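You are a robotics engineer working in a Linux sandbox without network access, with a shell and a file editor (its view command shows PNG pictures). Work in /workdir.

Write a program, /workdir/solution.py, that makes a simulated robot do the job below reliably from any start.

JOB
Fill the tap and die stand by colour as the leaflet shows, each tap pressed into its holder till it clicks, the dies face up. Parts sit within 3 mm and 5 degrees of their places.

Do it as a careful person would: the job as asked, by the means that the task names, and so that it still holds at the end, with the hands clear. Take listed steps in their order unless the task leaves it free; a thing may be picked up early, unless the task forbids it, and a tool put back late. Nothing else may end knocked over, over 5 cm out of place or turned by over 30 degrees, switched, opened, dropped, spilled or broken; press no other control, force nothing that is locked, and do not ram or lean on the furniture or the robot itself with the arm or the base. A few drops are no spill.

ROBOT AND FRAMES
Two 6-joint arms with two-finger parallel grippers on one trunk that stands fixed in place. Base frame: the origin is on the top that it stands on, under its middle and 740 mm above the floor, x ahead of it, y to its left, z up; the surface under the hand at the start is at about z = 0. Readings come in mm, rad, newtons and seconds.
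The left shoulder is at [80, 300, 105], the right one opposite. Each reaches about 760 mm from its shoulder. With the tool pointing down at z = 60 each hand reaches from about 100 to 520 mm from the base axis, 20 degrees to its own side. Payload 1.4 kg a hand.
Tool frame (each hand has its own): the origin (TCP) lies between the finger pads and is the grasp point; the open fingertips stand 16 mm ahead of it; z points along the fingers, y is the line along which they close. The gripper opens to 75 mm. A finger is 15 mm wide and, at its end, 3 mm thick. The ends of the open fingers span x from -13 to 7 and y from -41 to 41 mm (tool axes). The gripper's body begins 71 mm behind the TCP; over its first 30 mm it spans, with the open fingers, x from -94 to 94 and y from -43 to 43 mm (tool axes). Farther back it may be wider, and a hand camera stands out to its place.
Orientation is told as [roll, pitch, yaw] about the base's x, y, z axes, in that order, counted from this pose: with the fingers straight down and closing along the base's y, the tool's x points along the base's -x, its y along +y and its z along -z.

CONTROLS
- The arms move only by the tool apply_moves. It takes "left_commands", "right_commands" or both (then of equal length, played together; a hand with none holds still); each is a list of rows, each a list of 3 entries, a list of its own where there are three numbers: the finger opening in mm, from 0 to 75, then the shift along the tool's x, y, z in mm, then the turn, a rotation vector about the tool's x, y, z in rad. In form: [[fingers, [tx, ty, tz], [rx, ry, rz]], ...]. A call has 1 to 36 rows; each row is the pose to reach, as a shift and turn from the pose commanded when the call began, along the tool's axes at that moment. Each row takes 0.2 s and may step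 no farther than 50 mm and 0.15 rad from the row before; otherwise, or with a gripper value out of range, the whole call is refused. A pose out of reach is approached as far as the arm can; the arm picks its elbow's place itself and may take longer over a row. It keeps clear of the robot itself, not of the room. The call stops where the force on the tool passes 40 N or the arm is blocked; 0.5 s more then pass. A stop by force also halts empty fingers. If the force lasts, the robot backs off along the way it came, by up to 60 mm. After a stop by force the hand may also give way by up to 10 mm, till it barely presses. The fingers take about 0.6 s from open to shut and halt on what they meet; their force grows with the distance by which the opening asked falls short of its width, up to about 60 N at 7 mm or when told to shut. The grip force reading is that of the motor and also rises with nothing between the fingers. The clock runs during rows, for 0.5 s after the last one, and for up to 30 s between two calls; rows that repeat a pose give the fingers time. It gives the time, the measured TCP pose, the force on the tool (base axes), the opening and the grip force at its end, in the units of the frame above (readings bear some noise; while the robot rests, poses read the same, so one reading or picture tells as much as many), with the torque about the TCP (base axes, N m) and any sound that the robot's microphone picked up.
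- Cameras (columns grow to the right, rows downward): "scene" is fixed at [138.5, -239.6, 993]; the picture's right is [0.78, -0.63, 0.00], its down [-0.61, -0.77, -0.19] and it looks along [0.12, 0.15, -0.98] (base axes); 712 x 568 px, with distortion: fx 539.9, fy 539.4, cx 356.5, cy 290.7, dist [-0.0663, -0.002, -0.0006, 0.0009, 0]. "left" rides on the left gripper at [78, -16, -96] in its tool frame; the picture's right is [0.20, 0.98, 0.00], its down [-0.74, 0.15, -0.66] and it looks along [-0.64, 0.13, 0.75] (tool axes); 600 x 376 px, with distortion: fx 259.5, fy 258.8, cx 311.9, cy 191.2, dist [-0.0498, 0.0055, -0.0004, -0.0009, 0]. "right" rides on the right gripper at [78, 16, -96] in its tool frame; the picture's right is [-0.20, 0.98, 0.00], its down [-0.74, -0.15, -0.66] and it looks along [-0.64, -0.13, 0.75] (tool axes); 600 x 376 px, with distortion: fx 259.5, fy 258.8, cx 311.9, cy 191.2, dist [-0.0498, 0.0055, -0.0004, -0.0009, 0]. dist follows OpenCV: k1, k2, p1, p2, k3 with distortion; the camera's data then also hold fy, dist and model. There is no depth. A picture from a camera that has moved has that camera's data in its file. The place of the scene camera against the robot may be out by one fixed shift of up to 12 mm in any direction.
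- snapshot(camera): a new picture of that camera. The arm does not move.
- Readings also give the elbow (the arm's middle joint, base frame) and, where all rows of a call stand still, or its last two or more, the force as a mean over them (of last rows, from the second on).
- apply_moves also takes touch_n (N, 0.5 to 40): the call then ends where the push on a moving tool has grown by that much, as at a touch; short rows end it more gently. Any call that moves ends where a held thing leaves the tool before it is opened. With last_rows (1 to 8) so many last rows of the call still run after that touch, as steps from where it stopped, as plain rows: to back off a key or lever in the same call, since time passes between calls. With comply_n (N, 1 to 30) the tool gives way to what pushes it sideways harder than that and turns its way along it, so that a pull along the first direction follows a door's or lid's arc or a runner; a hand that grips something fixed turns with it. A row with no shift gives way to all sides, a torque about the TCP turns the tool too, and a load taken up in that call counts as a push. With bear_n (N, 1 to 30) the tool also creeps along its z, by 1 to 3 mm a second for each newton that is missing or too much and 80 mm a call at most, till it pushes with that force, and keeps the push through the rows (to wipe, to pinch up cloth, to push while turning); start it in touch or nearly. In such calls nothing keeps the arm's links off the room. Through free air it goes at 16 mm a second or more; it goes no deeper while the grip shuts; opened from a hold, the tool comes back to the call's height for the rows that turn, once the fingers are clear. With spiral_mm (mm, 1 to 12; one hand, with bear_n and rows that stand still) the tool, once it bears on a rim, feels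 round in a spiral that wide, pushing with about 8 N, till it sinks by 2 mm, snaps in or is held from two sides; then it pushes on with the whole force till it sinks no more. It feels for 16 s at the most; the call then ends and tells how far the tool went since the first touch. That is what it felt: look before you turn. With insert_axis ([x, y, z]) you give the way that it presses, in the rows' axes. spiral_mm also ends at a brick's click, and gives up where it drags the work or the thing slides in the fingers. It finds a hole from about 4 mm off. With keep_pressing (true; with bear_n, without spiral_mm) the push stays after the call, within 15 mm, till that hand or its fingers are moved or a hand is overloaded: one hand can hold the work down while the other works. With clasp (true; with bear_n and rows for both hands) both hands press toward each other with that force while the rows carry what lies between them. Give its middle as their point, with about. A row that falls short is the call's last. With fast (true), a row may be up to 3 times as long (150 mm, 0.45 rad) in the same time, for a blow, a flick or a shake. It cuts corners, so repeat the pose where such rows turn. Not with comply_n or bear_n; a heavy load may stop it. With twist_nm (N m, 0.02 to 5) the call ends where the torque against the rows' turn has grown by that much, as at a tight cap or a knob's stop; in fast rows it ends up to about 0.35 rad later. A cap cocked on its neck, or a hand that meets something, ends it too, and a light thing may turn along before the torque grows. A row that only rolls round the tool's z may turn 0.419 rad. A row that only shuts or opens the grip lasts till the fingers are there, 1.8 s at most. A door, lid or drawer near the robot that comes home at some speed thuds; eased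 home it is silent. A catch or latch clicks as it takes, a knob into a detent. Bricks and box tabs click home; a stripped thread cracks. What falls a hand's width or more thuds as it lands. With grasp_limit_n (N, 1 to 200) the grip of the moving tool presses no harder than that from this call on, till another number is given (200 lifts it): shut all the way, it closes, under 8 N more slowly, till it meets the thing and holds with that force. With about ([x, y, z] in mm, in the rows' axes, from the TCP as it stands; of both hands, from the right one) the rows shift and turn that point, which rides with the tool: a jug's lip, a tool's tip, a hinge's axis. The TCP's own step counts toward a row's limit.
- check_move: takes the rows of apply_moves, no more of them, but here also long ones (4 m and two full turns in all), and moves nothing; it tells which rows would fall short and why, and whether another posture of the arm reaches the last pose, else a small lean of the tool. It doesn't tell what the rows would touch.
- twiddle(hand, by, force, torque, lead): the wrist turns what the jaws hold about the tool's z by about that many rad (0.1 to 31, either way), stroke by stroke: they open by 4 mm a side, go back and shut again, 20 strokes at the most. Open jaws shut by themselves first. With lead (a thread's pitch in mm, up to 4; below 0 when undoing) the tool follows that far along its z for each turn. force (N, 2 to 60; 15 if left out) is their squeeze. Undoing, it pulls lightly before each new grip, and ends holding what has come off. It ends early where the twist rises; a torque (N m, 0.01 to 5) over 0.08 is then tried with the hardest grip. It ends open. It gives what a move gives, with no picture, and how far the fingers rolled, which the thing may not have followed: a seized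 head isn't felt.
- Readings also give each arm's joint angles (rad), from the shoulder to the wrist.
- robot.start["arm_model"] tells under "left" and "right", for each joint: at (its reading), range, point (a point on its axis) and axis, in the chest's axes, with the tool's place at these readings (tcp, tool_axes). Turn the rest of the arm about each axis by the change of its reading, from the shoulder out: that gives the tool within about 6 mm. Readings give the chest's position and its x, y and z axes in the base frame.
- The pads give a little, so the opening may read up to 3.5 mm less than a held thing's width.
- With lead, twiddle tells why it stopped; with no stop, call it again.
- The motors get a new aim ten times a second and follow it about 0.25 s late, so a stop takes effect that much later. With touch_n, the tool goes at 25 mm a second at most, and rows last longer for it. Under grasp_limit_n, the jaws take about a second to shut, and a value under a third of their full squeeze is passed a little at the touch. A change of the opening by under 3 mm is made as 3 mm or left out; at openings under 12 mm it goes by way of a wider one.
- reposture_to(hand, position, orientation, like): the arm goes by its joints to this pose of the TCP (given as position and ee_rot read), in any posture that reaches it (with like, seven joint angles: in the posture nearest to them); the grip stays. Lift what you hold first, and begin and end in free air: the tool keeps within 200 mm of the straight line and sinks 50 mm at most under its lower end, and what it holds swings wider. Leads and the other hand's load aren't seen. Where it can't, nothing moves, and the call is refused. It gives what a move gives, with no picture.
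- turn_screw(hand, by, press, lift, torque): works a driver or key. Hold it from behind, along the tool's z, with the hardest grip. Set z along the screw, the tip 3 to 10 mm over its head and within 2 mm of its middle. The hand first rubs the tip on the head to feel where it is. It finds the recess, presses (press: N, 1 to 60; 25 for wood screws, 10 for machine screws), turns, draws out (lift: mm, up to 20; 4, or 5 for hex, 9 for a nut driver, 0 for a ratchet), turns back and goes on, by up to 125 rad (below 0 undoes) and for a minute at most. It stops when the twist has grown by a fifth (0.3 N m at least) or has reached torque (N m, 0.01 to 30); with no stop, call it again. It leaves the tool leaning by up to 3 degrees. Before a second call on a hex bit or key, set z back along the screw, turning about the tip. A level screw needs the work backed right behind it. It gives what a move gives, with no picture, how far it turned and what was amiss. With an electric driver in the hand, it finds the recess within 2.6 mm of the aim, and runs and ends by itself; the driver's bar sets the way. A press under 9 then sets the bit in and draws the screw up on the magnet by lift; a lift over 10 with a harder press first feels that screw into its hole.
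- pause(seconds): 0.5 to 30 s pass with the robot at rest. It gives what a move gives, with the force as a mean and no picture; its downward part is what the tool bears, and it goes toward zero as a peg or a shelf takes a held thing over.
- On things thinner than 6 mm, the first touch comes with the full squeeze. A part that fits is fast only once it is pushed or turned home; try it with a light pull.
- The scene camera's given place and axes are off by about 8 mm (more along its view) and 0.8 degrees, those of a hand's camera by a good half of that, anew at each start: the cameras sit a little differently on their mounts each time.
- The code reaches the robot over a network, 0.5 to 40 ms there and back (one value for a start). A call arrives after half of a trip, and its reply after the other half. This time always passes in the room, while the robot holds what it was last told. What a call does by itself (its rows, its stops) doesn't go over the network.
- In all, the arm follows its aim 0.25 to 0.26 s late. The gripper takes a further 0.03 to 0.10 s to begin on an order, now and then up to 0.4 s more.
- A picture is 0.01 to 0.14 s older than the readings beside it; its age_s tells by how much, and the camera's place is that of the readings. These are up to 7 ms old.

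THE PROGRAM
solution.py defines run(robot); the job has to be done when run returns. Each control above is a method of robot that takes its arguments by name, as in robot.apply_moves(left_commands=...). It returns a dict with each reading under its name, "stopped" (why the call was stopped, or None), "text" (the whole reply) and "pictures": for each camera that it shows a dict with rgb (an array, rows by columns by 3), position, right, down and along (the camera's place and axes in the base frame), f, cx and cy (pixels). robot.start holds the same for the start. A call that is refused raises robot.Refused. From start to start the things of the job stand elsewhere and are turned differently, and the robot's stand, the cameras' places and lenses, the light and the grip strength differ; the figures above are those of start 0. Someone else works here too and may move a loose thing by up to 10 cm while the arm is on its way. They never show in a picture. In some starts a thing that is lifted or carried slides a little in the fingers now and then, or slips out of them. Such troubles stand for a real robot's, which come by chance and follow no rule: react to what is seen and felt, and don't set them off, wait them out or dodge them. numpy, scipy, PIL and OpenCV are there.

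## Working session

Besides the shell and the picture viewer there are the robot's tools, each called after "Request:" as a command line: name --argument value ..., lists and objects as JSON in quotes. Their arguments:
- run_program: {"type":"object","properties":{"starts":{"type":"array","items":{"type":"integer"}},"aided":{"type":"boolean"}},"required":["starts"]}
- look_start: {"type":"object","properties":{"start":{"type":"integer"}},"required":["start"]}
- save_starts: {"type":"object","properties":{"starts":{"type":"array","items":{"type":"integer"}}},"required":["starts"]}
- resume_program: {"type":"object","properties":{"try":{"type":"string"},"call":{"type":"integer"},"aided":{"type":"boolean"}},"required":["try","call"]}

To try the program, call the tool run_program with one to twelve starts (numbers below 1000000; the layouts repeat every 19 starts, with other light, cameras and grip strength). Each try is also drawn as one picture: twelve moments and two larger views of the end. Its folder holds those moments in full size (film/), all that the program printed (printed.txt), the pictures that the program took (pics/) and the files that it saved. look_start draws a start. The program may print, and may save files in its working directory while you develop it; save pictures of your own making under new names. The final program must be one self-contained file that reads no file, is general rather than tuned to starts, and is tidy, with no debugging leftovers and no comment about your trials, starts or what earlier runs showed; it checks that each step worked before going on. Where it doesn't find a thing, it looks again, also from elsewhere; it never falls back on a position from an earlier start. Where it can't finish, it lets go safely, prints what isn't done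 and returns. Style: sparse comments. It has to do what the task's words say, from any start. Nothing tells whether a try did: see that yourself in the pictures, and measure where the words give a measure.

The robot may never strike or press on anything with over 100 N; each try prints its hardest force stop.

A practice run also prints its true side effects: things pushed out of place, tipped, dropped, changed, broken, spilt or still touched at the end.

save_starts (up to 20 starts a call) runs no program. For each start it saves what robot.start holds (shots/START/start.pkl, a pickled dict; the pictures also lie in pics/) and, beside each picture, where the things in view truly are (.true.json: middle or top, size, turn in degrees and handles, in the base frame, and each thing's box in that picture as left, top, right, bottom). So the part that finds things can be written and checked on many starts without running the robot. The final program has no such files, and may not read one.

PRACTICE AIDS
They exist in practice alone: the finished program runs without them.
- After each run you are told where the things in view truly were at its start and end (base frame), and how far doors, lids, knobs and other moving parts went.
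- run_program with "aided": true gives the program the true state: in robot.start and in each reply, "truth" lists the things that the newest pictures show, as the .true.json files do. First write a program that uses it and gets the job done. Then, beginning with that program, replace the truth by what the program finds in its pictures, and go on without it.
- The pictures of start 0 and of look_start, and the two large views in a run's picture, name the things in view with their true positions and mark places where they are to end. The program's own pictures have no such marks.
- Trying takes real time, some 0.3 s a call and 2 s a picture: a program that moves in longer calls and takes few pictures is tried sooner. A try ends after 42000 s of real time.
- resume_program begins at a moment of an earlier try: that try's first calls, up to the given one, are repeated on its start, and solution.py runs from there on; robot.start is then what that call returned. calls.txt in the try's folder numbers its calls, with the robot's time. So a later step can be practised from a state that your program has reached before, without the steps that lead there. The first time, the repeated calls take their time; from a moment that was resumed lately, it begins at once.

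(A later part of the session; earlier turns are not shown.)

```bash
cd /workdir && cat src/b_vision.py
```

```text
# ---------------------------------------------------------------- pictures

YELLOW, RED, GREEN, BLUE, TABLE, WOOD, STEEL, LIGHT, PURE_YELLOW = range(9)
STEPS = 256


def ramp(x, a, b):
    return np.clip((x - a) / (b - a), 0, 1)


def colour_maps(rgb):
    """Per pixel, how much it looks like each material, after white balance."""
    log, value = np.log(rgb + 8), rgb.max(2)
    rg, gb = log[..., 0] - log[..., 1], log[..., 1] - log[..., 2]
    neutral = (np.abs(rg) < 0.16) & (np.abs(gb - 0.05) < 0.17) & (gb - rg < 0.3) & (value > 80) & (value < 245)
    cast = (np.median(rg[neutral]), np.median(gb[neutral])) if neutral.sum() > 1000 else (0, 0.06)
    rg, gb, lit = rg - float(cast[0]), gb - float(cast[1]), ramp(value, 14, 28)
    yellow = ramp(gb - 1.4 * np.abs(rg), 0.1, 0.8)
    red = ramp(rg - 0.45 * np.maximum(gb, 0), 0.05, 0.55)
    # In deep shade the bench is a deeper green.
    green = ramp(np.minimum(-rg, 1.5 * gb) - 0.25 * ramp(value, 70, 38), 0.4, 0.9)
    blue = ramp(-rg - gb - 2 * np.maximum(gb, 0), 0.15, 0.9)
    table = ramp(np.minimum(-rg, 2 * gb), 0.06, 0.16) * (1 - green)
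    wood = ramp(np.minimum(rg, gb), 0.1, 0.27) * ramp(np.maximum(red, yellow), 0.8, 0.3)
    steel = ramp(np.hypot(rg, gb), 0.24, 0.08) * ramp(value, 45, 70)
    # Shaded wood looks yellow too, but is darker or redder than the paint.
    pure = value > (0.62 + 0.4 * ramp(rg, 0.16, 0.3)) * np.average(value, weights=table * lit + 1e-3)
    maps = [m * lit for m in (yellow, red, green, blue, table, wood, steel)] + [log.mean(2) * 1.5, yellow * lit * pure]
    return np.array([packed(m) for m in maps])


def packed(image):
    """An image in 16 bits, since many are kept at once."""
    return (np.clip(image, 0, 255) * STEPS + 0.5).astype(np.uint16)


def sample(image, uv, smooth=cv2.INTER_LINEAR):
    shape = uv.shape[:-1]
    uv = np.clip(uv, -3e4, 3e4).astype(np.float32).reshape(-1, shape[-1], 2)
    out = cv2.remap(image, uv, None, smooth, borderMode=cv2.BORDER_REPLICATE)
    return out.reshape(shape + image.shape[2:]) * np.float32(1 / STEPS)


class View:
    """One picture with the pose of its camera."""

    def __init__(self, picture):
        rgb = cv2.GaussianBlur(np.asarray(picture["rgb"], np.float32), (0, 0), 0.7)
        self.rgb, self.maps = packed(rgb), colour_maps(rgb)
        self.size = np.array(self.rgb.shape[1::-1])
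        self.focal = np.array([picture["f"], picture.get("fy", picture["f"])], float)
        self.centre = np.array([picture["cx"], picture["cy"]], float)
        self.dist = np.array(picture.get("dist", np.zeros(5)), float)
        axes = np.array([picture["right"], picture["down"], picture["along"]], float).T
        self.T = pose(Rotation.from_matrix(axes).as_matrix(), picture["position"])
        self.open = np.ones(self.rgb.shape[:2], np.uint8)
        self.source, self.state = None, None

    @property
    def eye(self):
        return self.T[:3, 3]

    def project(self, P, T=None):
        T = self.T if T is None else T
        X = (np.asarray(P, float) - T[:3, 3]) @ T[:3, :3]
        z = np.maximum(X[..., 2], 1e-3)
        x, y = X[..., 0] / z, X[..., 1] / z
        r2 = np.minimum(x * x + y * y, 4)
        k1, k2, p1, p2, k3 = self.dist
        g = 1 + r2 * (k1 + r2 * (k2 + r2 * k3))
        return np.stack([x * g + 2 * p1 * x * y + p2 * (r2 + 2 * x * x),
                         y * g + 2 * p2 * x * y + p1 * (r2 + 2 * y * y)], -1) * self.focal + self.centre

    def sees(self, uv, border=3):
        ok = ((uv >= border) & (uv < self.size - 1 - border)).all(-1)
        ij = np.where(ok[..., None], uv, 0).round().astype(int)
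        return ok & (self.open[ij[..., 1], ij[..., 0]] > 0)

    def without(self, hulls):
        """The same picture with some convex bodies masked."""
        view = copy.copy(self)
        view.open = self.open.copy()
        for P in hulls:
            if ((P - self.eye) @ self.T[:3, 2]).min() > 30:
                cv2.fillConvexPoly(view.open, cv2.convexHull(self.project(P).round().astype(np.int32)), 0)
        return view

    def blobs(self, colour):
        """The ray to each patch of paint, scaled to a depth of 1, and the patch's area at that depth."""
        paint = (self.maps[PURE_YELLOW if colour == YELLOW else colour] > 0.55 * STEPS) & (self.open > 0)
        paint = cv2.morphologyEx(paint.astype(np.uint8), cv2.MORPH_CLOSE, np.ones((3, 3), np.uint8))
        stats, centres = cv2.connectedComponentsWithStats(paint)[2:]
        xy = cv2.undistortPoints((centres[:, None] - self.centre) / self.focal, np.eye(3), self.dist)[1:, 0]
        return zip(np.c_[xy, np.ones(len(xy))] @ self.T[:3, :3].T, stats[1:, cv2.CC_STAT_AREA] / self.focal.prod())

    def kind_at(self, kind, uv):
        uv = np.clip(uv, 0, self.size - 1.001)
        uv[..., 1] += kind * self.size[1]
        return sample(self.maps.reshape(-1, self.size[0]), uv)

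    def scale(self, p):
        """Pixels per millimetre at a point."""
        return self.focal[0] / max((p - self.eye) @ self.T[:3, 2], 20.0)


# ---------------------------------------------------------------- shapes

def edges(P, along, out, kind, side=1):
    """Rows of edge samples: point, tangent, outward way, material, and the side it lies on (0: any step in colour)."""
    rows = np.empty((len(P), 11))
    rows[:, :3], rows[:, 3:6], rows[:, 6:9], rows[:, 9], rows[:, 10] = P, along, out, kind, side
    return rows


def line(a, b, out, kind, n, side=1):
    a, b = np.array(a, float), np.array(b, float)
    f = 0.1 + 0.8 * np.arange(n)[:, None] / max(n - 1, 1)
    return edges(a + (b - a) * f, unit(b - a), out, kind, side)


@functools.cache
def spokes(n):
    a = (np.arange(n) + 0.5) * 2 * np.pi / n
    out = np.c_[np.cos(a), np.sin(a), np.zeros(n)]
    return out, cross(UP, out)


def circle(centre, r, kind, n, side=1):
    out, along = spokes(n)
    return edges(centre + r * out, along, out, kind, side)


def rectangle(centre, hx, hy, kind, nx, ny):
    c = np.array(centre, float)
    return np.vstack([line(c + (s * hx, -hy, 0), c + (s * hx, hy, 0), (s, 0, 0), kind, ny) for s in (1, -1)]
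                     + [line(c + (-hx, s * hy, 0), c + (hx, s * hy, 0), (0, s, 0), kind, nx) for s in (1, -1)])


def limbs(eye, r, z0, z1, kind, n):
    spread = np.arccos(min(r / max(np.hypot(eye[0], eye[1]), 1e-6), 1.0))
    if spread < 0.5:
        return np.zeros((0, 11))
    rows = []
    for a in np.arctan2(eye[1], eye[0]) + np.array([spread, -spread]):
        out = np.array([np.cos(a), np.sin(a), 0])
        rows.append(line(r * out + UP * z0, r * out + UP * z1, out, kind, n))
    return np.vstack(rows)


def facing(rows, eye):
    return ((eye - rows[:, :3]) * rows[:, 6:9]).sum(1) > 0


def blocked(P, eye, r, z0, z1):
    """Whether an upright cylinder lies between the points and the eye."""
    d = eye - P
    a, b = np.maximum((d[:, :2] ** 2).sum(1), 1e-9), (P[:, :2] * d[:, :2]).sum(1)
    disc = b * b - a * ((P[:, :2] ** 2).sum(1) - r * r)
    root = np.sqrt(np.maximum(disc, 0))
    dz = np.where(np.abs(d[:, 2]) < 1e-6, 1e-6, d[:, 2])
    t0, t1 = (z0 - P[:, 2]) / dz, (z1 - P[:, 2]) / dz
    first = np.maximum(np.maximum((-b - root) / a, np.minimum(t0, t1)), 0)
    return (disc > 0) & (first < np.minimum(np.minimum((-b + root) / a, np.maximum(t0, t1)), 1))


def drum(eye, r, z0, z1, kind, n, m, side=1):
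    """The silhouette of a cylinder."""
    rows = [limbs(eye, r, z0, z1, kind, m)]
    for z, way in ((z1, 1), (z0, -1)):
        rim = circle(UP * z, r, kind, n)
        rows.append(rim[facing(rim, eye) != ((eye[2] - z) * way > 0)])
        rows[-1][:, 8] = way
    rows = np.vstack(rows)
    rows[:, 10] = side
    return rows


def stripe(eye, r, z0, z1, kind, n):
    """Both edges of a painted band, where it faces the eye."""
    rows = []
    for z, way in ((z1, 1), (z0, -1)):
        rim = circle(UP * z, r, kind, n)
        rim = rim[(unit(eye - rim[:, :3]) * rim[:, 6:9]).sum(1) > 0.35]
        rim[:, 6:9] = UP * way
        rows.append(rim)
    return np.vstack(rows)


PAD = np.array([0.0, 0.0, 12.0])


def toe(tilt):
    """How far the fingertips reach below the pad's point."""
    return 4 * np.cos(tilt) + max(6 * np.sin(tilt), -11 * np.sin(tilt))


class Part:
    """A round part, with its origin in the middle of its foot."""

    def __init__(self, colour):
        self.colour, self.name = colour, COLOURS[colour] + " " + type(self).__name__.lower()

    def grasp(self, T, R, waist=None):
        """The tool's pose, turned by R, that takes the part at T by its usual waist or by another."""
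        tilt, held = np.arctan2(-R[2, 0], -R[2, 2]), R.T @ T[:3, :3]
        usual, bite = self.bite(T, tilt)
        p = at(T, UP * (self.height / 2 if endwise(held) else waist or usual))
        floor = Stand.height * (self.lowest(T) > 20) + abs(R[2, 1]) * (self.radius + 8)
        return pose(R, p + unit(UP - R[:, 1] * R[2, 1]) * (toe(tilt) - min(bite, p[2] - floor - 1)) - R @ PAD)

    def span(self, held):
        """The widest that the part is between the fingers."""
        return self.height + 16 * norm(held[::2, 2]) if endwise(held) else 2 * self.radius + 16 * abs(held[1, 2])

    def holds(self):
        """All ways to take it when it lies: the waist, the hand's turn from its axis and lean about it, and a cost."""
        square = [(self.mark, 0, lean, 20 * lean ** 2) for lean in np.linspace(-0.42, 0.42, 5)] + [(self.mark, np.pi / 2, 0, 2)]
        return square + [(self.mark, turn + skew, 0, 10) for turn in (0, np.pi / 2) for skew in (-0.35, 0.35)]

    def standing_holds(self):
        """The same for a part that stands; the turn counts from the line to the arm's base."""
        leans = np.linspace(-1, 1, 5) * min((self.height - 4) / (2 * self.radius + 8), 0.2)
        return [(self.mark, turn, lean, 150 * lean ** 2) for turn in np.radians(range(-70, 71, 7)) for lean in leans]

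    def laid(self, x, y, z, yaw, sag=0):
        """The pose on its side, with the marked spot over (x, y) and the foot dipping by the angle sag."""
        T = pose(rot(UP * yaw) @ rot([0, np.pi / 2 - sag, 0]))
        return shifted(T, (x, y, z - self.lowest(T)) - T[:3, 2] * (1, 1, 0) * self.mark)

    def lowest(self, T):
        return T[2, 3] + min(T[2, 2] * end - r * norm(T[:2, 2]) for r, *ends in self.solids for end in ends)

    def painted_at(self, p, R, eye):
        """The pose, turned by R, at which the eye sees the middle of the paint at p."""
        rows = self.outline((eye - p) @ R + UP * self.mark)
        paint = rows[rows[:, 9] == self.colour, :3]
        return pose(R, p - R @ (paint.mean(0) if len(paint) else UP * self.mark))

    def likeness(self, view, T):
        return 1.0

    def visible(self, rows, eye):
        rows = np.vstack(rows)
        for r, z0, z1 in self.solids:
            rows = rows[~blocked(rows[:, :3], eye, r - 0.5, z0 + 0.5, z1 - 0.5)]
        return rows


class Die(Part):
    rest, depth, sags, turn_step = 0.0, 4.0, (0.0, -np.pi / 2), 0.25

    def __init__(self, colour):
        super().__init__(colour)
        self.radius, self.height = ((15, 11), (19, 14), (22.5, 18), (27.5, 22))[colour]
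        self.solids, self.mark, self.slim = [(self.radius, 0, self.height)], self.height / 2, self.radius
        self.weight, self.paint = 6.3e-5 * np.pi * self.radius ** 2 * self.height, 8 * self.radius
        self.spot = STEEL, self.height, np.array([0.65, 0.9, 1.15, 1.5]) * self.radius
        self.place = np.array([-17.5, Stand.COLUMNS[colour], Stand.height - self.depth])

    def bite(self, T, tilt):
        return self.mark, 8 if lying(T) else self.mark - max(5, 0.37 * self.height) + 2 * abs(tilt)

    def turned_over(self, T):
        return T @ pose(DOWN, UP * self.height)

    def lettering(self, view, T):
        """How much dark lettering a picture shows round the face; the four holes cancel out."""
        P = spokes(144)[0][:, None] * np.linspace(0.5, 0.96, 24)[:, None] * self.radius + UP * self.height
        dark = cv2.morphologyEx(view.kind_at(LIGHT, view.project(at(T, P))), cv2.MORPH_BLACKHAT, np.ones((1, 13)))
        quarters = ndimage.uniform_filter1d(dark[:, 8:16].mean(1), 13, mode="wrap").reshape(4, 36)
        return quarters - np.median(quarters, 0)

    def outline(self, eye):
        r, middle = self.radius, self.height / 2
        way = np.sign(eye[2] - middle)
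        far = circle(UP * (middle + way * (middle - 0.5)), r - 0.4, STEEL, 48)
        near = circle(UP * (middle + way * (middle - 1.0)), r, LIGHT, 48)
        band = stripe(eye, r + 0.1, middle - 2, middle + 2, self.colour, 32)
        if abs(eye[2] - middle) - middle > 0.22 * norm(eye):
            return np.vstack([far[~facing(far, eye)], near[facing(near, eye)], band])
        under = circle(UP * (middle - way * (middle - 0.7)), r - 0.3, LIGHT, 24, 0)
        return np.vstack([band, limbs(eye, r, middle - 2, middle + 2, self.colour, 4), under[facing(under, eye)]])


class Holder(Part):
    radius, slim, height, mark, weight, paint = 19.0, 19.0, 46.0, 30.0, 1.5, 700
    rest, depth, sags, turn_step = 0.0, 20.0, (0.0, 0.3, -0.73, -np.pi / 2), 0.3
    solids = [(12.2, 0, 20), (18.9, 21, 38.5), (13, 38.5, 45.4)]

    def __init__(self, colour):
        super().__init__(colour)
        self.spot = colour, 28.0, (0, 17, 32, 45)
        self.place = np.array([42.5, Stand.COLUMNS[colour], Stand.height - self.depth])

    def bite(self, T, tilt):
        return self.mark, 6

    def outline(self, eye):
        nose, lip = drum(eye, 13, 41, 45.3, STEEL, 32, 0), circle(UP * 45.2, 13, LIGHT, 32)
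        stub = drum(eye, 12.2, 0.5, 19, LIGHT, 24, 5, -1)
        sleeve = drum(eye, 18.95, 21.3, 38.4, self.colour, 40, 6)
        if eye[2] < 20:
            # The sleeve's underside is black.
            band = stripe(eye, 18.95, 21.3, 38.4, self.colour, 40)
            sleeve[sleeve[:, 2] < 22, 9:] = LIGHT, -1
            sleeve = np.vstack([sleeve, band[band[:, 2] < 22]])
            stub = stub[~blocked(stub[:, :3], 2 * stub[:, :3] - eye, *self.solids[1])]
        rows = [sleeve, nose[nose[:, 2] > 44], stub[stub[:, 2] < 18.5]]
        rows = self.visible(rows + [lip[facing(lip, eye) & (eye[2] > 46 + 0.4 * norm(eye))]], eye)
        # Between the fingers its top is shaded, so any step in colour has to do.
        rows[(rows[:, 2] > 38) & (norm(eye - UP * self.mark) < 150), 10] = 0
        return rows


class Tap(Part):
    rest, depth, mark, sags, turn_step = 5.0, 24.0, 50.5, (0.02,), 0.17

    def __init__(self, colour):
        super().__init__(colour)
        self.radius, self.slim, self.height = ((5, 4.9, 88), (7, 5.5, 98), (8.5, 7, 112), (10.5, 7.9, 118))[colour]
        self.solids = [(self.slim, 0, self.height - 32), (self.radius, self.height - 32, self.height)]
        self.weight, self.paint = 7.5e-5 * np.pi * self.slim ** 2 * self.height, 11 * self.slim
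        self.spot = colour, 55.0, (0, 4, 14, 24), 6
        self.place = np.array([42.5, Stand.COLUMNS[colour], Stand.height - Holder.depth + Holder.height - self.depth])
        self.ring = (47.2, 46.8, 48.2, 48.8)[colour]

    def bite(self, T, tilt):
        return 66 if lying(T) else self.height - 16, 9

    def span(self, held):
        on_shank = at(inv(held), PAD)[2] < self.height - 45
        return 2 * (self.slim if on_shank else self.radius)

    def holds(self):
        leans = np.linspace(-1, 1, 5) * (self.slim - 3) / (self.radius + 8)
        waists = np.linspace(7, self.height - 8, 9)
        return [(waist, 0, lean, 12 * (2 * waist / self.height - 1) ** 4 + 80 * lean ** 2) for waist in waists for lean in leans]

    def outline(self, eye):
        r, z0, z1 = self.slim + 0.1, self.ring, self.ring + 5.6
        sides = limbs(eye, self.slim, 16, z0, LIGHT, 8)
        sides[:, 10] = 0
        return np.vstack([stripe(eye, r, z0, z1, self.colour, 24), limbs(eye, r, z0 + 0.5, z1 - 0.5, self.colour, 4), sides])

    def likeness(self, view, T):
        """Whether there is metal on both sides of the ring: smooth below it and fluted above."""
        across = unit(cross(T[:3, 2], view.eye - T[:3, 3])) * self.slim * np.linspace(-0.7, 0.7, 7)[:, None]
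        along = np.array([[18], [self.height - 27]]) + np.arange(0, 23, 2)
        uv = view.project(at(T, UP * along[..., None])[:, :, None] + across)
        light = view.kind_at(LIGHT, uv)
        rough = np.abs(np.diff(light, 2, 2)).mean((1, 2)) + np.abs(np.diff(light, 1, 1)).mean((1, 2))
        other = np.max([view.kind_at(kind, uv[:, :, 2:5]) for kind in (TABLE, WOOD, self.colour)], 0).mean((1, 2)).max()
        self.dbg = rough, other  #D
        return ramp(other, 0.8, 0.3) * (0.6 + 0.4 * ramp(rough[1] / (rough[0] + 0.01), 0.6, 1.5) * view.sees(uv).mean())


class Plinth:
    """The stand or the rack, as far as it hides the foot of a part in it."""
    solids, height = [(40, 0, 25)], 27


class Stand:
    COLUMNS = (102.0, 37.0, -30.0, -102.0)
    name, solids, height, half = "stand", (), 26.0, np.array([69.2, 140.1])

    def label(self, colour):
        return np.array([-57.15, self.COLUMNS[colour], self.height])

    def outline(self, eye):
        rim = rectangle(UP * self.height, *self.half, WOOD, 16, 32)
        rows = [rim[~facing(rim, eye)]]
        for colour, y in enumerate(self.COLUMNS):
            rows += [circle((42.45, y, self.height), 12.85, LIGHT, 20, -1), rectangle(self.label(colour), 8.2, 22.2, colour, 3, 8)]
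        return np.vstack(rows)


# ---------------------------------------------------------------- edge fitting

def pixel_normals(view, T, rows):
    p = view.project(at(T, rows[:, :3]))
    t = unit(view.project(at(T, rows[:, :3] + 0.3 * rows[:, 3:6])) - p)
    n = np.c_[t[:, 1], -t[:, 0]]
    way = ((view.project(at(T, rows[:, :3] + 0.3 * rows[:, 6:9])) - p) * n).sum(1)
    return p, n * np.where(way < 0, -1, 1)[:, None]


def exposed(view, shape, T, others=()):
    rows = shape.outline(at(inv(T), view.eye))
    if lying(T):
        # Steel faces on edge mirror the bench.
        rows[(rows[:, 9] >= STEEL) & (rows[:, 10] > 0), 10] = 0
    P = at(T, rows[:, :3])
    keep = view.sees(view.project(P))
    for other, where in others:
        aside = norm(cross(where[:3, 3] - T[:3, 3], unit(view.eye - T[:3, 3])))
        if isinstance(shape, Part) and aside > other.height + shape.height + 30:
            continue
        back = inv(where)
        for r, z0, z1 in other.solids:
            keep &= ~blocked(at(back, P), at(back, view.eye), r + 2, z0 - 1, z1 + 2)
    return rows[keep], keep.mean() if len(keep) else 0.0


def contrast(view, rows, p, n, step):
    """How well the pixels p separate each sample's material from its surroundings, 0 to 1."""
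    kind, side = rows[:, 9].astype(int), rows[:, 10]
    inner, outer = p - step * n, p + step * n
    inside = view.kind_at(kind, inner)
    rise = side * (inside - view.kind_at(kind, outer))
    if not side.all() or YELLOW in kind:
        drop = np.log((sample(view.rgb, inner) + 8) / (sample(view.rgb, outer) + 8))
        # Against shaded wood, yellow paint only shows by its brightness.
        rise = np.where(kind == YELLOW, np.maximum(rise, inside * (drop[..., 1] - 0.1)), rise)
        rise = np.where(side, rise, 1.5 * norm(drop))
    return np.clip(rise, 0, 1)


def trace(view, T, rows, reach):
    p, n = pixel_normals(view, T, rows)
    s = np.arange(-reach - 1, reach + 1.01, 0.5)
    G = p + n * s[:, None, None]
    colour = sample(view.rgb, G, cv2.INTER_CUBIC)
    change, s = colour[2:] - colour[:-2], s[1:-1]
    # Green paint differs from the green bench more in depth of colour than in brightness.
    slope = np.hypot(norm(change), change @ (1, -2, 1) * (rows[:, 9] == GREEN))
    fitting = contrast(view, rows, G[1:-1], n, 1.5)
    peak = (slope[1:-1] >= slope[:-2]) & (slope[1:-1] >= slope[2:])
    merit = (np.sqrt(slope) * fitting * np.exp(-0.5 * (s[:, None] / reach) ** 2))[1:-1] * peak
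    j, i = merit.argmax(0) + 1, np.arange(len(p))
    a, b, c = slope[j - 1, i], slope[j, i], slope[j + 1, i]
    offset = s[j] + 0.25 * np.clip((a - c) / np.minimum(a - 2 * b + c, -1e-6), -1, 1)
    weight = ramp(fitting[j, i], 0.08, 0.3) * ramp(b, 2, 6) * (merit.max(0) > 0)
    return p + n * offset[:, None], n, weight


def scan(view, shape, T, shifts, others=()):
    """How well a picture shows a shape's edges, for each shift of its pose."""
    rows = exposed(view, shape, T, others)[0]
    if len(rows) < 8:
        return np.zeros(len(shifts))
    p = view.project(at(T, rows[:, :3]) + shifts[:, None])
    return (np.sqrt(contrast(view, rows, p, pixel_normals(view, T, rows)[1], 2.0)) * view.sees(p)).mean(1)


def best_shift(view, shape, T, shifts, others=()):
    return shifted(T, shifts[np.argmax(scan(view, shape, T, shifts, others) - 0.03 * norm(shifts) / norm(shifts).max())])


def disc(radius, step):
    g = np.arange(-int(radius / step), int(radius / step) + 1) * step
    P = np.stack(np.meshgrid(g, g, [0.0]), -1).reshape(-1, 3)
    return P[np.linalg.norm(P, axis=1) <= radius]


class Fit:
    """Pose of a shape from its edges in a picture; spread is the prior's sigma in the shape's own axes."""

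    def __init__(self, view, shape, T, spread, others=(), reaches=(5, 3, 2)):
        spread = np.asarray(spread, float)
        prior = np.linalg.inv(np.diag(spread ** 2) if spread.ndim == 1 else spread)
        start, x = T, np.zeros(6)
        self.T, self.info, self.support, self.count, self.shown = T, np.zeros((6, 6)), 0.0, 0, 0.0
        self.view, self.camera, self.shape = view, view.T, shape
        for reach in reaches:
            rows, self.shown = exposed(view, shape, self.T, others)
            if len(rows) < 8:
                self.support = self.count = 0.0
                return
            q, n, w = trace(view, self.T, rows, reach)
            P, sigma = rows[:, :3], 0.4 * np.sqrt(max(len(rows) / 25, 1))
            for _ in range(4):
                p = view.project(at(self.T, P + 1e-4 * np.eye(4, 3, -1)[:, None]))
                e, slope = ((p[0] - q) * n).sum(1), ((p[1:] - p[0]) * n).sum(2).T * 1e4
                A = np.hstack([cross(P, slope), slope])
                k = w / (1 + (e / (0.25 * reach)) ** 2) / sigma ** 2
                self.info = A.T @ (A * k[:, None])
                x = x - np.linalg.solve(self.info + prior, A.T @ (k * e) + prior @ x)
                self.T = nudged(start, x)
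            good = (np.abs(((view.project(at(self.T, P)) - q) * n).sum(1)) < 1.0) * w
            self.support, self.count = good.mean(), good.sum()


class Fingers:
    """Outline of the two fingers in the tool frame."""
    INNER = np.array([[6, 0, 16], [-4.7, 0, 16.2], [-14.2, 0, 6], [-21.9, 0, -4], [-31.7, 0, -18], [-41.8, 0, -32]])
    OUTER = np.array([[6, 2.6, 16], [6.7, 7, -11.5], [7.2, 19.2, -42]])
    SECTIONS = (14.5, -5, 3), (7, -13, 4), (-3, -21, 6), (-14, -29, 9), (-28, -43, 14), (-44, -66, 20), (-60, -95, 26)

    def __init__(self, gap):
        self.gap = gap

    def outline(self, eye):
        rows = []
        for s in (1, -1):
            inner, outer = (V * (1, s, 1) + (0, s * self.gap / 2, 0) for V in (self.INNER, self.OUTER))
            rows += [line(a, b, (-1, -s, 1), LIGHT, n, -1) for a, b, n in zip(inner, inner[1:], (4, 5, 5, 6, 6))]
            rows += [line(a, b, (0, s, 0), LIGHT, n, -1) for a, b, n in zip(outer, outer[1:], (12, 18))]
            rows.append(line(inner[0], outer[0], UP, LIGHT, 2, -1))
        return np.vstack(rows)

    def hulls(self):
        tip = [(x, y, 16) for x in (6, -5) for y in (0, 2.6)]
        waist = [(x, y, -11.5) for x in (7, -28) for y in (0, 7)]
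        root = [(x, y, z) for x, z in ((7, -42), (5, -54), (-15, -80), (-60, -55)) for y in (0, 26)]
        parts = [np.array(V) * (1, s, 1) + (0, s * self.gap / 2, 0) for V in (tip + waist, waist + root) for s in (1, -1)]
        wide = max(self.gap / 2 + 28, 52)
        return parts + [np.array([(x, y, z) for x in (-8, -90) for y in (-wide, wide) for z in (-60, -110)])]

    def balls(self):
        out = []
        for z, back, thick in self.SECTIONS:
            r = thick / 2
            for x in np.linspace(back + r, 7 - r, int((7 - back) / (r + 8)) + 1):
                out += [(x, s * (self.gap / 2 + r), z, r) for s in (1, -1)]
        return out


# ---------------------------------------------------------------- searching a picture

FIELD = np.mgrid[-70:740:3, -720:460:3, 0:1].astype(float)[..., 0].transpose(1, 2, 0)


def annulus(inner, outer):
    g = np.arange(-int(outer / 3), int(outer / 3) + 1) * 3
    d = np.hypot(*np.meshgrid(g, g))
    K = ((d >= inner) & (d <= outer)).astype(np.float32)
    return K / K.sum()


def patches(view, kind, z, radii, lonely=1):
    """Over the bench at height z, how well the picture shows a patch of one material, of about the given size."""
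    P = FIELD + UP * z
    uv, ahead = view.project(P), (P - view.eye) @ view.T[:3, 2]
    seen = view.sees(uv) & (ahead > 0.55 * norm(P - view.eye)) & (view.focal[0] > 0.4 * ahead)
    plan = sample(view.maps[kind], uv) * seen
    return cv2.filter2D(plan, -1, annulus(*radii[:2])) - lonely * cv2.filter2D(plan, -1, annulus(*radii[2:]))


def peaks(score, places, count, allowed):
    i, j = np.nonzero((score >= cv2.dilate(score, np.ones((9, 9)))) & allowed)
    out = []
    for p in places[i, j][np.argsort(-score[i, j])]:
        if len(out) < count and all(norm(p - o) > 20 for o in out):
            out.append(p)
    return out


def spots(view, kind, z, radii, lonely=1, count=3, allowed=True):
    score = patches(view, kind, z, radii, lonely)
    return peaks(score, FIELD, count, (score > 0.1 + 0.1 / lonely) & allowed)


@functools.cache
def attitudes(step):
    """Turns that lead a part's axis every way, about a step apart."""
    return [rot(UP * yaw) @ rot([0, lean, 0]) for lean in np.linspace(0, np.pi, 2 * int(np.pi / 2 / step) + 1)
            for yaw in np.linspace(0, 2 * np.pi, int(2 * np.pi * np.sin(lean) / step) + 1, endpoint=False)]


def find_stand(view, stand):
    """The stand's best fit in a picture, starting from pairs of its labels."""
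    labels = [spots(view, c, stand.height, (0, 8, 32, 45), count=5) for c in range(4)]
    guesses = []
    for a, b in itertools.combinations(range(4), 2):
        for p, q in itertools.product(labels[a], labels[b]):
            if 0.75 < np.linalg.norm(p - q) / (stand.COLUMNS[a] - stand.COLUMNS[b]) < 1.3:
                T = flat(0, 0, 0, np.arctan2(q[0] - p[0], p[1] - q[1]))
                T = shifted(T, (p + q - at(T, stand.label(a) + stand.label(b))) * (0.5, 0.5, 0))
                uv = view.project(at(T, [(x, y, stand.height) for x in (-30, 0, 20) for y in range(-120, 121, 30)]))
                near = sum(any(np.linalg.norm((at(T, stand.label(c)) - p)[:2]) < 22 for p in labels[c]) for c in range(4))
                guesses.append((near + 4 * (view.kind_at(WOOD, uv) * view.sees(uv)).mean(), T))
    fits = []
    for _, T in sorted(guesses, key=lambda g: -g[0])[:3]:
        T = Fit(view, stand, T, [0.05] * 3 + [15] * 3, reaches=(10, 8, 5)).T
        fits.append(Fit(view, stand, T, [0.05] * 3 + [15] * 3))
    return max(fits, key=lambda f: f.count, default=None)
```

```bash
cd /workdir && cat src/g_job.py | head -330
```

```text
# ---------------------------------------------------------------- the job

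class Job:
    # Aims at a seat, ahead of and beside the camera's view, to be tried in turn.
    OFFSETS = ((0, 0), (0, 0), (-1.5, 0), (1.5, 0), (0, 1.5), (0, -1.5), (-3, 0), (3, 0))
    SIDES = (40, 25, 55, 10), (-40, -25, -55, -10), (0, 12, -12)

    def __init__(self, robot):
        self.bench = Bench(robot)
        self.planner = Planner(self.bench)
        self.arm = self.held = self.witness = None
        self.done, self.clicked, self.fallen = set(), set(), set()
        self.troubles, self.aims = {}, dict.fromkeys(self.bench.shapes, 0)

    def other(self, arm):
        return self.bench.arms[arm is self.bench.arms[0]]

    def travel(self, arm, T):
        goal, gap = arm.chain.ik(T), max(arm.gap, arm.opening)
        corners = None if goal is None else self.planner.route(arm, goal, gap, self.held if arm is self.arm else None)
        if corners is None:
            raise Snag("no clear way")
        arm.run(corners)

    def park(self, arm):
        if not arm.parked:
            with contextlib.suppress(Snag):
                self.travel(arm, arm.parking)

    def visit(self, arm, poses):
        """Takes an empty hand to the first of some poses that it can get to."""
        for T in itertools.islice(poses, 3):
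            corners = self.planner.route(arm, arm.chain.ik(T), 75)
            if corners is not None:
                arm.opening = 75
                arm.run(corners)
                return True
        return False

    # ------------------------------------------------------------ seeing

    def spot(self, arm, shape, reach):
        """The fit of a part round its known place in a new picture; the place follows it."""
        bench = self.bench
        view, T = bench.look(arm), bench.things[shape].T
        fit = bench.match(view, shape, T, reach, bench.leeway(shape, T))
        say("  spot", round(fit.support, 2), round(fit.count), fit.T[:3, 3] - T[:3, 3])  #D
        show(view, [(shape, fit.T)], "spot")  #D
        if bench.sure(fit) and norm(fit.T[:2, 3] - T[:2, 3]) > 5:
            bench.things[shape] = Thing(shape, shifted(fit.T, UP * (T[2, 3] - fit.T[2, 3])))
        return fit

    def glance(self, point, turns=(0, 20, -20, 45, -45), distances=(270, 330), far_arm=False, part=None):
        """A picture of a point, or of a lying part there, as a list that is empty where no hand gets to see it."""
        arms = sorted(self.bench.arms, key=lambda arm: norm(point[:2] - arm.chain.base))[far_arm:]
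        usual, cramped = ((65, 55, 75, 45), distances, turns), ((75, 90, 105), (200, 160), np.multiply(turns, 2))
        for options, arm in [(usual, arm) for arm in arms] + [(cramped, arms[0])]:
            self.park(self.other(arm))
            poses = self.planner.vantages(arm, point, *options)
            if self.visit(arm, (T for T in poses if not part or self.planner.obscured(*part, (T @ arm.mount)[None, :3, 3]) < 0.7)):
                return [self.bench.look(arm)]
        return []

    def search(self, shape):
        """Looks for a part round the place where it was last, then over the whole bench; any sign of it gets a closer look."""
        bench, checked = self.bench, []
        views = [bench.look(arm) for arm in bench.arms if not arm.parked]
        near = bench.last_seen.get(shape, bench.stand.T[:3, 3]) * (1, 1, 0)
        grid = np.mgrid[90:600:160, -600:450:170, 0:1].reshape(3, -1).T.astype(float)
        points = sorted(grid[bench.ground.near_bare(grid)], key=lambda p: norm(p - near))
        for i, (point, far_arm) in enumerate([(near, False), (near, True)] + [(p, far) for far in (False, True) for p in points]):
            new = self.glance(point, far_arm=far_arm) + ([bench.picture()] if i % 4 == 1 else [])
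            views = (views + new)[-3:]
            merit, T = bench.locate(views, shape) if new else (0, None)
            if merit > 0.12 and sum(norm(T[:2, 3] - p) < 15 for p in checked) < 2:
                mark, part = at(T, UP * shape.mark), (shape, T) if lying(T) and isinstance(shape, Tap) else None
                close = [view for turns in self.SIDES for view in self.glance(mark, turns, (200, 250, 310), part=part)]
                if close:
                    checked.append(T[:2, 3])
                    merit, T = bench.locate(close, shape, T)
                # Where no closer look is to be had it takes more to be sure, unless an arm's base hides much of the part.
                if merit > (0.2 if close or any(norm(mark[:2] - arm.chain.base) < 170 for arm in bench.arms) else 0.42):
                    self.note(shape, bench.rested(close or views, shape, T), close + views)
                    return True
        return False

    def note(self, shape, T, views):
        """Takes in where a lost part is: it may be in its place after all, or have moved along with the rack."""
        bench = self.bench
        say("  found", at(T, UP * shape.height / 2), round(angle(T[:3, 2], UP)))  #D
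        truth(shape)  #D
        for view in views[:3]: show(view, [(shape, T)], "found")  #D
        T = shape.turned_over(T) if isinstance(shape, Die) and T[2, 2] < 0 else T
        bench.things[shape] = thing = Thing(shape, T)
        if upright(T) and norm((T - bench.home(shape))[:3, 3]) < 2.5 and (shape in self.clicked or not isinstance(shape, Tap)):
            self.verify(views[0].source, shape)
        elif upright(T) and isinstance(shape, Tap) and not bench.on_stand(T[:3, 3]):
            loose = [tap for tap in bench.shapes[8:] if tap in bench.things and not bench.on_stand(bench.things[tap].T[:3, 3])]
            bench.find_rack(views, loose)
        bench.things.setdefault(shape, thing)

    def read_face(self, die):
        """Notes which way up a die lies after a fall: only its face is engraved."""
        bench, T, marks = self.bench, self.bench.things[die].T, []
        T = T if upright(T) else die.turned_over(T)
        for turns in self.SIDES:
            for view in self.glance(at(T, UP * die.height), turns, (180, 220, 270)):
                fit = bench.match(view, die, T, 8, bench.leeway(die, T))
                if bench.sure(fit) and fit.shown > 0.7:
                    marks.append(die.lettering(view, fit.T))
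                say("  face", round(fit.support, 2), round(fit.shown, 2), round(view.scale(T[:3, 3]), 1), "%.3f" % die.lettering(view, fit.T).max())  #D
                show(view, [(die, fit.T)], "face")  #D
        say("  FACE", die.name, "%.3f" % np.mean(marks, 0).max() if marks else None)  #D
        truth(die)  #D
        if marks and np.mean(marks, 0).max() > 0.045:
            self.fallen.discard(die)
            bench.things[die] = Thing(die, T)
        elif marks:
            self.done.discard(die)
            bench.things[die] = Thing(die, die.turned_over(T))

    def in_hand(self, view, level=False):
        """The held part's pose; it shifts and turns in the plane of the pads, unless it hangs by its very tip."""
        arm, (shape, held) = self.arm, self.held
        G = arm.T @ pose(None, PAD)

        def fit(T, shift, turn, lean=0.01):
            S = np.kron(np.eye(2), T[:3, :3].T) @ rigid_sensitivity(G, T[:3, 3])
            # A holder's black stub is left out, as it merges with the hole behind it.
            sleeve = [(Plinth, T @ flat(0, 0, -8))] * isinstance(shape, Holder)
            return Fit(view, shape, T, S @ np.diag(np.square([lean, turn, 0.01, shift, 0.5, shift])) @ S.T, sleeve, (4, 3, 2))

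        def best_fit(turns, shifts, *spread):
            turned = (G @ pose(rot(turn)) @ inv(G) @ arm.T @ held for turn in turns)
            return max((fit(best_shift(view, shape, T, shifts), 3, *spread) for T in turned), key=lambda f: f.count * f.support ** 2)

        best = stayed = fit(arm.T @ held, 0.8, 0.012)
        if stayed.support < 0.87:
            # A tap's turn hardly shows from here; it is left to the other hand's camera.
            turns, spread = ((0,), 0.025) if level or isinstance(shape, Tap) else ((0, 0.12, -0.12, 0.25, -0.25, 0.4, -0.4), 0.08)
            slid = best_fit(np.outer(turns, (0, 1, 0)), disc(12, 1.0)[:, [0, 2, 1]] @ G[:3, :3].T, spread)
            gain = 1.0 if slid.support > max(0.8, stayed.support + 0.08) else 1.15 if slid.support > 0.68 else 1.7
            if slid.support > stayed.support and slid.count > gain * stayed.count + 3 and self.bench.sure(slid):
                best = slid
        if best.support < 0.55 and isinstance(shape, Tap):
            hung = best_fit(np.outer(np.linspace(-0.2, 0.2, 11), (1, 0, 0)), np.outer(range(-22, 9), stayed.T[:3, 2]), 0.025, 0.03)
            say("  HUNG?", round(best.support, 2), round(hung.support, 2), round(hung.count))  #D
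            best = hung if hung.support > 0.72 and hung.count > 22 else best
        D = inv(arm.T) @ best.T  #D
        say("  in hand" if best is stayed else "  SLID", round(best.support, 2), round(best.count), D[:3, 3] - held[:3, 3], rotvec(D[:3, :3] @ held[:3, :3].T) * 1e3)  #D
        if best is not stayed:
            self.held = shape, inv(arm.T) @ best.T
        return inv(arm.T) @ best.T if self.bench.sure(best) else held

    def sight_seat(self):
        """From one picture: the middle of the seat's rim, and the held part's pose."""
        bench, arm, shape = self.bench, self.arm, self.held[0]
        view = bench.look(arm, self.held)
        held = self.in_hand(view)
        carried = [(shape, arm.T @ held)]
        fit = bench.match(view, bench.stand.shape, bench.stand.T, 0, [0.005] * 3 + [2, 2, 1.5], bench.others(None) + carried)
        stand = fit.T if fit.support > 0.6 and fit.count > 15 else bench.stand.T
        rim = at(stand, shape.place + UP * shape.depth)
        items = [(bench.stand.shape, stand)]  #D
        say("  stand", round(fit.support, 2), round(fit.count), rim - at(bench.stand.T, shape.place + UP * shape.depth))  #D
        if isinstance(shape, Tap):
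            holder = bench.shapes[4 + shape.colour]
            seat = stand @ flat(*holder.place)
            fit = bench.match(view, holder, seat, 0, (0.01, 0.01, 0.01, 0.8, 0.8, 0.4), bench.others(holder) + carried)
            say("  holder", round(fit.support, 2), round(fit.count), at(fit.T, UP * holder.height) - rim)  #D
            seat = fit.T if bench.sure(fit) else seat
            items.append((holder, seat))  #D
            rim = at(seat, UP * holder.height)
            if self.witness:
                held = self.second_sight(holder, seat, held, view.eye)
        show(view, [(shape, arm.T @ held)] + items, "seat")  #D
        compare(shape, arm.T @ held, rim)  #D
        return rim, held

    def second_sight(self, holder, seat, held, eye):
        """The other hand's camera tells what the carrying hand's cannot: how far away the tap is from it, and how it leans."""
        bench, shape, T = self.bench, self.held[0], self.arm.T @ held
        view = bench.picture(self.witness)
        fit = bench.match(view, holder, seat, 6, (0.003, 0.003, 0.003, 3, 3, 2), bench.others(holder) + [(shape, T)])
        say("  witness holder", round(fit.support, 2), round(fit.count), fit.T[:3, 3] - seat[:3, 3])  #D
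        if fit.support < 0.45 or fit.count < 15:
            return held
        view.T = shifted(view.T, seat[:3, 3] - fit.T[:3, 3])
        ring, others = UP * shape.ring, bench.others(shape)
        ray, across = unit(at(T, ring) - eye), self.arm.T[:3, 1]

        def turned(turn):
            start = pose(rot(across * turn), at(T, ring)) @ shifted(T, -at(T, ring))
            axes = start[:3, :3].T @ np.c_[ray, across]
            S = np.c_[np.r_[0, 0, 0, 3 * axes[:, 0]], 0.02 * np.r_[axes[:, 1], cross(ring, axes[:, 1])]]
            start = best_shift(view, shape, start, np.linspace(-9, 9, 19)[:, None] * ray, others)
            fit = Fit(view, shape, start, S @ S.T + np.diag(np.square([0.002] * 3 + [0.1, 0.1, 0.6])), others, (3, 2, 2))
            return fit.support - 0.06 * bool(turn) - 0.1 * abs(turn), fit

        fit = max(map(turned, [0] + [s * turn for turn in np.arange(0.08, 0.4, 0.04) for s in (1, -1)]), key=lambda f: f[0])[1]
        say("  witness tap", round(fit.support, 2), round(fit.count), fit.T[:3, 3] - T[:3, 3], round(angle(fit.T[:3, 2], T[:3, 2]), 1))  #D
        show(view, [(shape, fit.T), (holder, seat)], "witness")  #D
        if fit.support < 0.5 or fit.count < 10:
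            return held
        shift = ray * ((at(fit.T, ring) - at(T, ring)) @ ray)
        self.held = shape, inv(self.arm.T) @ shifted(fit.T, at(T, ring) + shift - at(fit.T, ring))
        return self.held[1]

    def seated(self, view, shape):
        """Whether a picture shows a part in its place; None where it cannot tell."""
        bench = self.bench
        fit = bench.match(view, bench.stand.shape, bench.stand.T, 0, [0.005] * 3 + [2, 2, 1.5])
        home = (fit.T if fit.support > 0.6 and fit.count > 15 else bench.stand.T) @ flat(*shape.place)
        lean = 0.05 if isinstance(shape, Die) else 0.015
        fit = bench.match(view, shape, home, 3, (lean, lean, 0.005, 1.5, 1.5, 1.5))
        aside, tilt = norm(cross(fit.T[:3, 3] - home[:3, 3], unit(view.eye - home[:3, 3]))), angle(fit.T[:3, 2], home[:3, 2])
        say("  seated?", shape.name, round(fit.support, 2), round(fit.count), round(fit.shown, 2), round(aside, 1), round(tilt, 1))  #D
        show(view, [(shape, fit.T)], "seated")  #D
        if fit.shown < 0.3:
            return None
        return bool(fit.support > 0.45 and aside < (3 if isinstance(shape, Tap) else 2.2) and tilt < 3.2)

    def verify(self, arm, shape):
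        """Whether a part sits in its place; a doubtful picture is outvoted by two others."""
        votes = [self.seated(self.bench.look(arm), shape)]
        for turns in ((0, 20, -20), (45, -45, 30, -30, 0)):
            if votes == [True] or votes.count(False) == 2:
                break
            middle = at(self.bench.home(shape), UP * shape.height / 2)
            if self.visit(arm, self.planner.vantages(arm, middle, (45, 55, 38), (180, 220, 270), turns)):
                votes.append(self.seated(self.bench.look(arm), shape))
        if votes.count(True) > votes.count(False):
            self.done.add(shape)
            self.bench.things[shape] = Thing(shape, self.bench.home(shape))
        else:
            self.done.discard(shape)
            self.bench.forget(shape)

    def inspect(self):
        """Looks the filled stand over, and goes close to any part that does not show in its place."""
        bench, unseen = self.bench, set(self.done)
        arm = min(bench.arms, key=lambda arm: norm(bench.stand.T[:2, 3] - arm.chain.base))
        self.park(self.other(arm))
        for y in (70, -70):
            if self.visit(arm, self.planner.vantages(arm, at(bench.stand.T, (20, y, 40)), (42, 50, 58), (230, 270, 310))):
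                view = bench.look(arm)
                unseen = {shape for shape in unseen if not self.seated(view, shape)}
        for shape in sorted(unseen, key=bench.shapes.index):
            self.verify(arm, shape)

    # ------------------------------------------------------------ handling

    def pick(self, shape, move):
        bench, arm = self.bench, move.arm
        self.park(self.other(arm))
        arm.opening = gap = opening(shape, move.held, bool(move.waist))
        try:
            self.travel(arm, backed(move.grasp, Planner.APPROACH))
        except Snag:
            self.planner.failed.append(move.grasp)
            raise
        fit = self.spot(arm, shape, 20)
        off = norm((move.grasp @ move.held - fit.T)[:2, 3])
        # A faint fit will do where it bears out the known place.
        seen = bench.sure(fit) or off < 4 and fit.support > 0.3 and fit.count > 12
        if not seen:
            bench.forget(shape)
            self.planner.failed.append(move.grasp)
        if not seen or off > 8:
            raise Snag("the part is not where it was")
        try:
            T = self.close_on(shape, move, fit.T)
        except Snag:
            self.planner.failed.append(move.grasp)
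            self.withdraw(arm, gap)
            raise
        # The fingers have centred the part and, unless they took it askew, set it square.
        held = inv(arm.T) @ T
        point, free = (UP * shape.height / 2, (0, 1, 0)) if endwise(held) else (at(inv(held), PAD) * UP, (1, 0, 1))
        askew = move.waist and angle(held[:3, 2], held[:3, 2] * free) > 12
        R = held[:3, :3] if askew else turn_onto(held[:3, 2], held[:3, 2] * free) @ held[:3, :3]
        self.arm, self.held = arm, (shape, pose(R, at(held, point) * (1, 0, 1) - R @ point))
        bench.forget(shape)
        view = bench.look(arm, self.held)
        self.held = shape, self.in_hand(view, abs(T[2, 2]) > 0.99)
        show(view, [(shape, arm.T @ self.held[1])], "gripped")  #D
        arm.load, arm.clicked = (shape.weight, at(self.held[1], UP * shape.height / 2)), False
        arm.doubt = np.maximum(arm.doubt, 0.4)
        arm.slide(shifted(arm.T, UP * self.planner.lift(shape, T)), 8)

    def close_on(self, shape, move, T):
        """Brings the fingers round a part by sight and shuts them; gives the part's pose as last seen."""
        arm, planned = move.arm, move.grasp @ move.held
        aside = (move.grasp - shape.grasp(planned, move.grasp[:3, :3], move.waist))[:3, 3]

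        def grasp():
            R = turn_onto(planned[:3, 2], T[:3, 2]) if lying(T) else np.eye(3)
            return shifted(shape.grasp(T, rot(UP * rotvec(R)[2]) @ move.grasp[:3, :3], move.waist), aside)

        if move.waist:
            # In a tight spot, the fingers are lined up before they go down past its edges.
            above = backed(grasp(), 32)
            arm.slide(above)
            arm.settle(PAD, at(above, PAD), 1.0, 3.0, above[:3, 2])
        for turn, back in enumerate((14, 0, 0, 0)):
            if turn < 2:
                arm.slide(backed(grasp(), back))
            if not back:
                arm.settle(PAD, at(grasp(), PAD), 1.6, 1.3)
            fit = self.spot(arm, shape, 6)
            if fit.support < 0.2 < fit.shown:
                self.bench.forget(shape)
                raise Snag("the part is not where it was")
            T = fit.T if self.bench.sure(fit) else T
            miss = at(grasp(), PAD) - at(arm.T, PAD)
            say("  at grasp", miss)  #D
            if not back and (norm(aside) > 1 or norm(miss[:2]) < 2.6 + 0.4 * turn and abs(miss[2]) < 1.6 + 0.4 * turn):
                break
        else:
            raise Snag("the fingers do not get round the part")
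        if lying(T) and (isinstance(shape, Tap) or at(grasp(), PAD)[2] < 10):
            arm.dip(PAD, at(grasp(), PAD)[2] - 3)
        arm.grip(0)
        say("  gap", arm.gap, arm.reply[arm.side + "_gripper_force"])  #D
        under, over = (11, 6) if lying(T) or move.waist else (4.5, 2)
        if arm.gap < 3 or not -under < arm.gap - shape.span(move.held) < over:
            raise Snag("the grasp missed")
        return T
```

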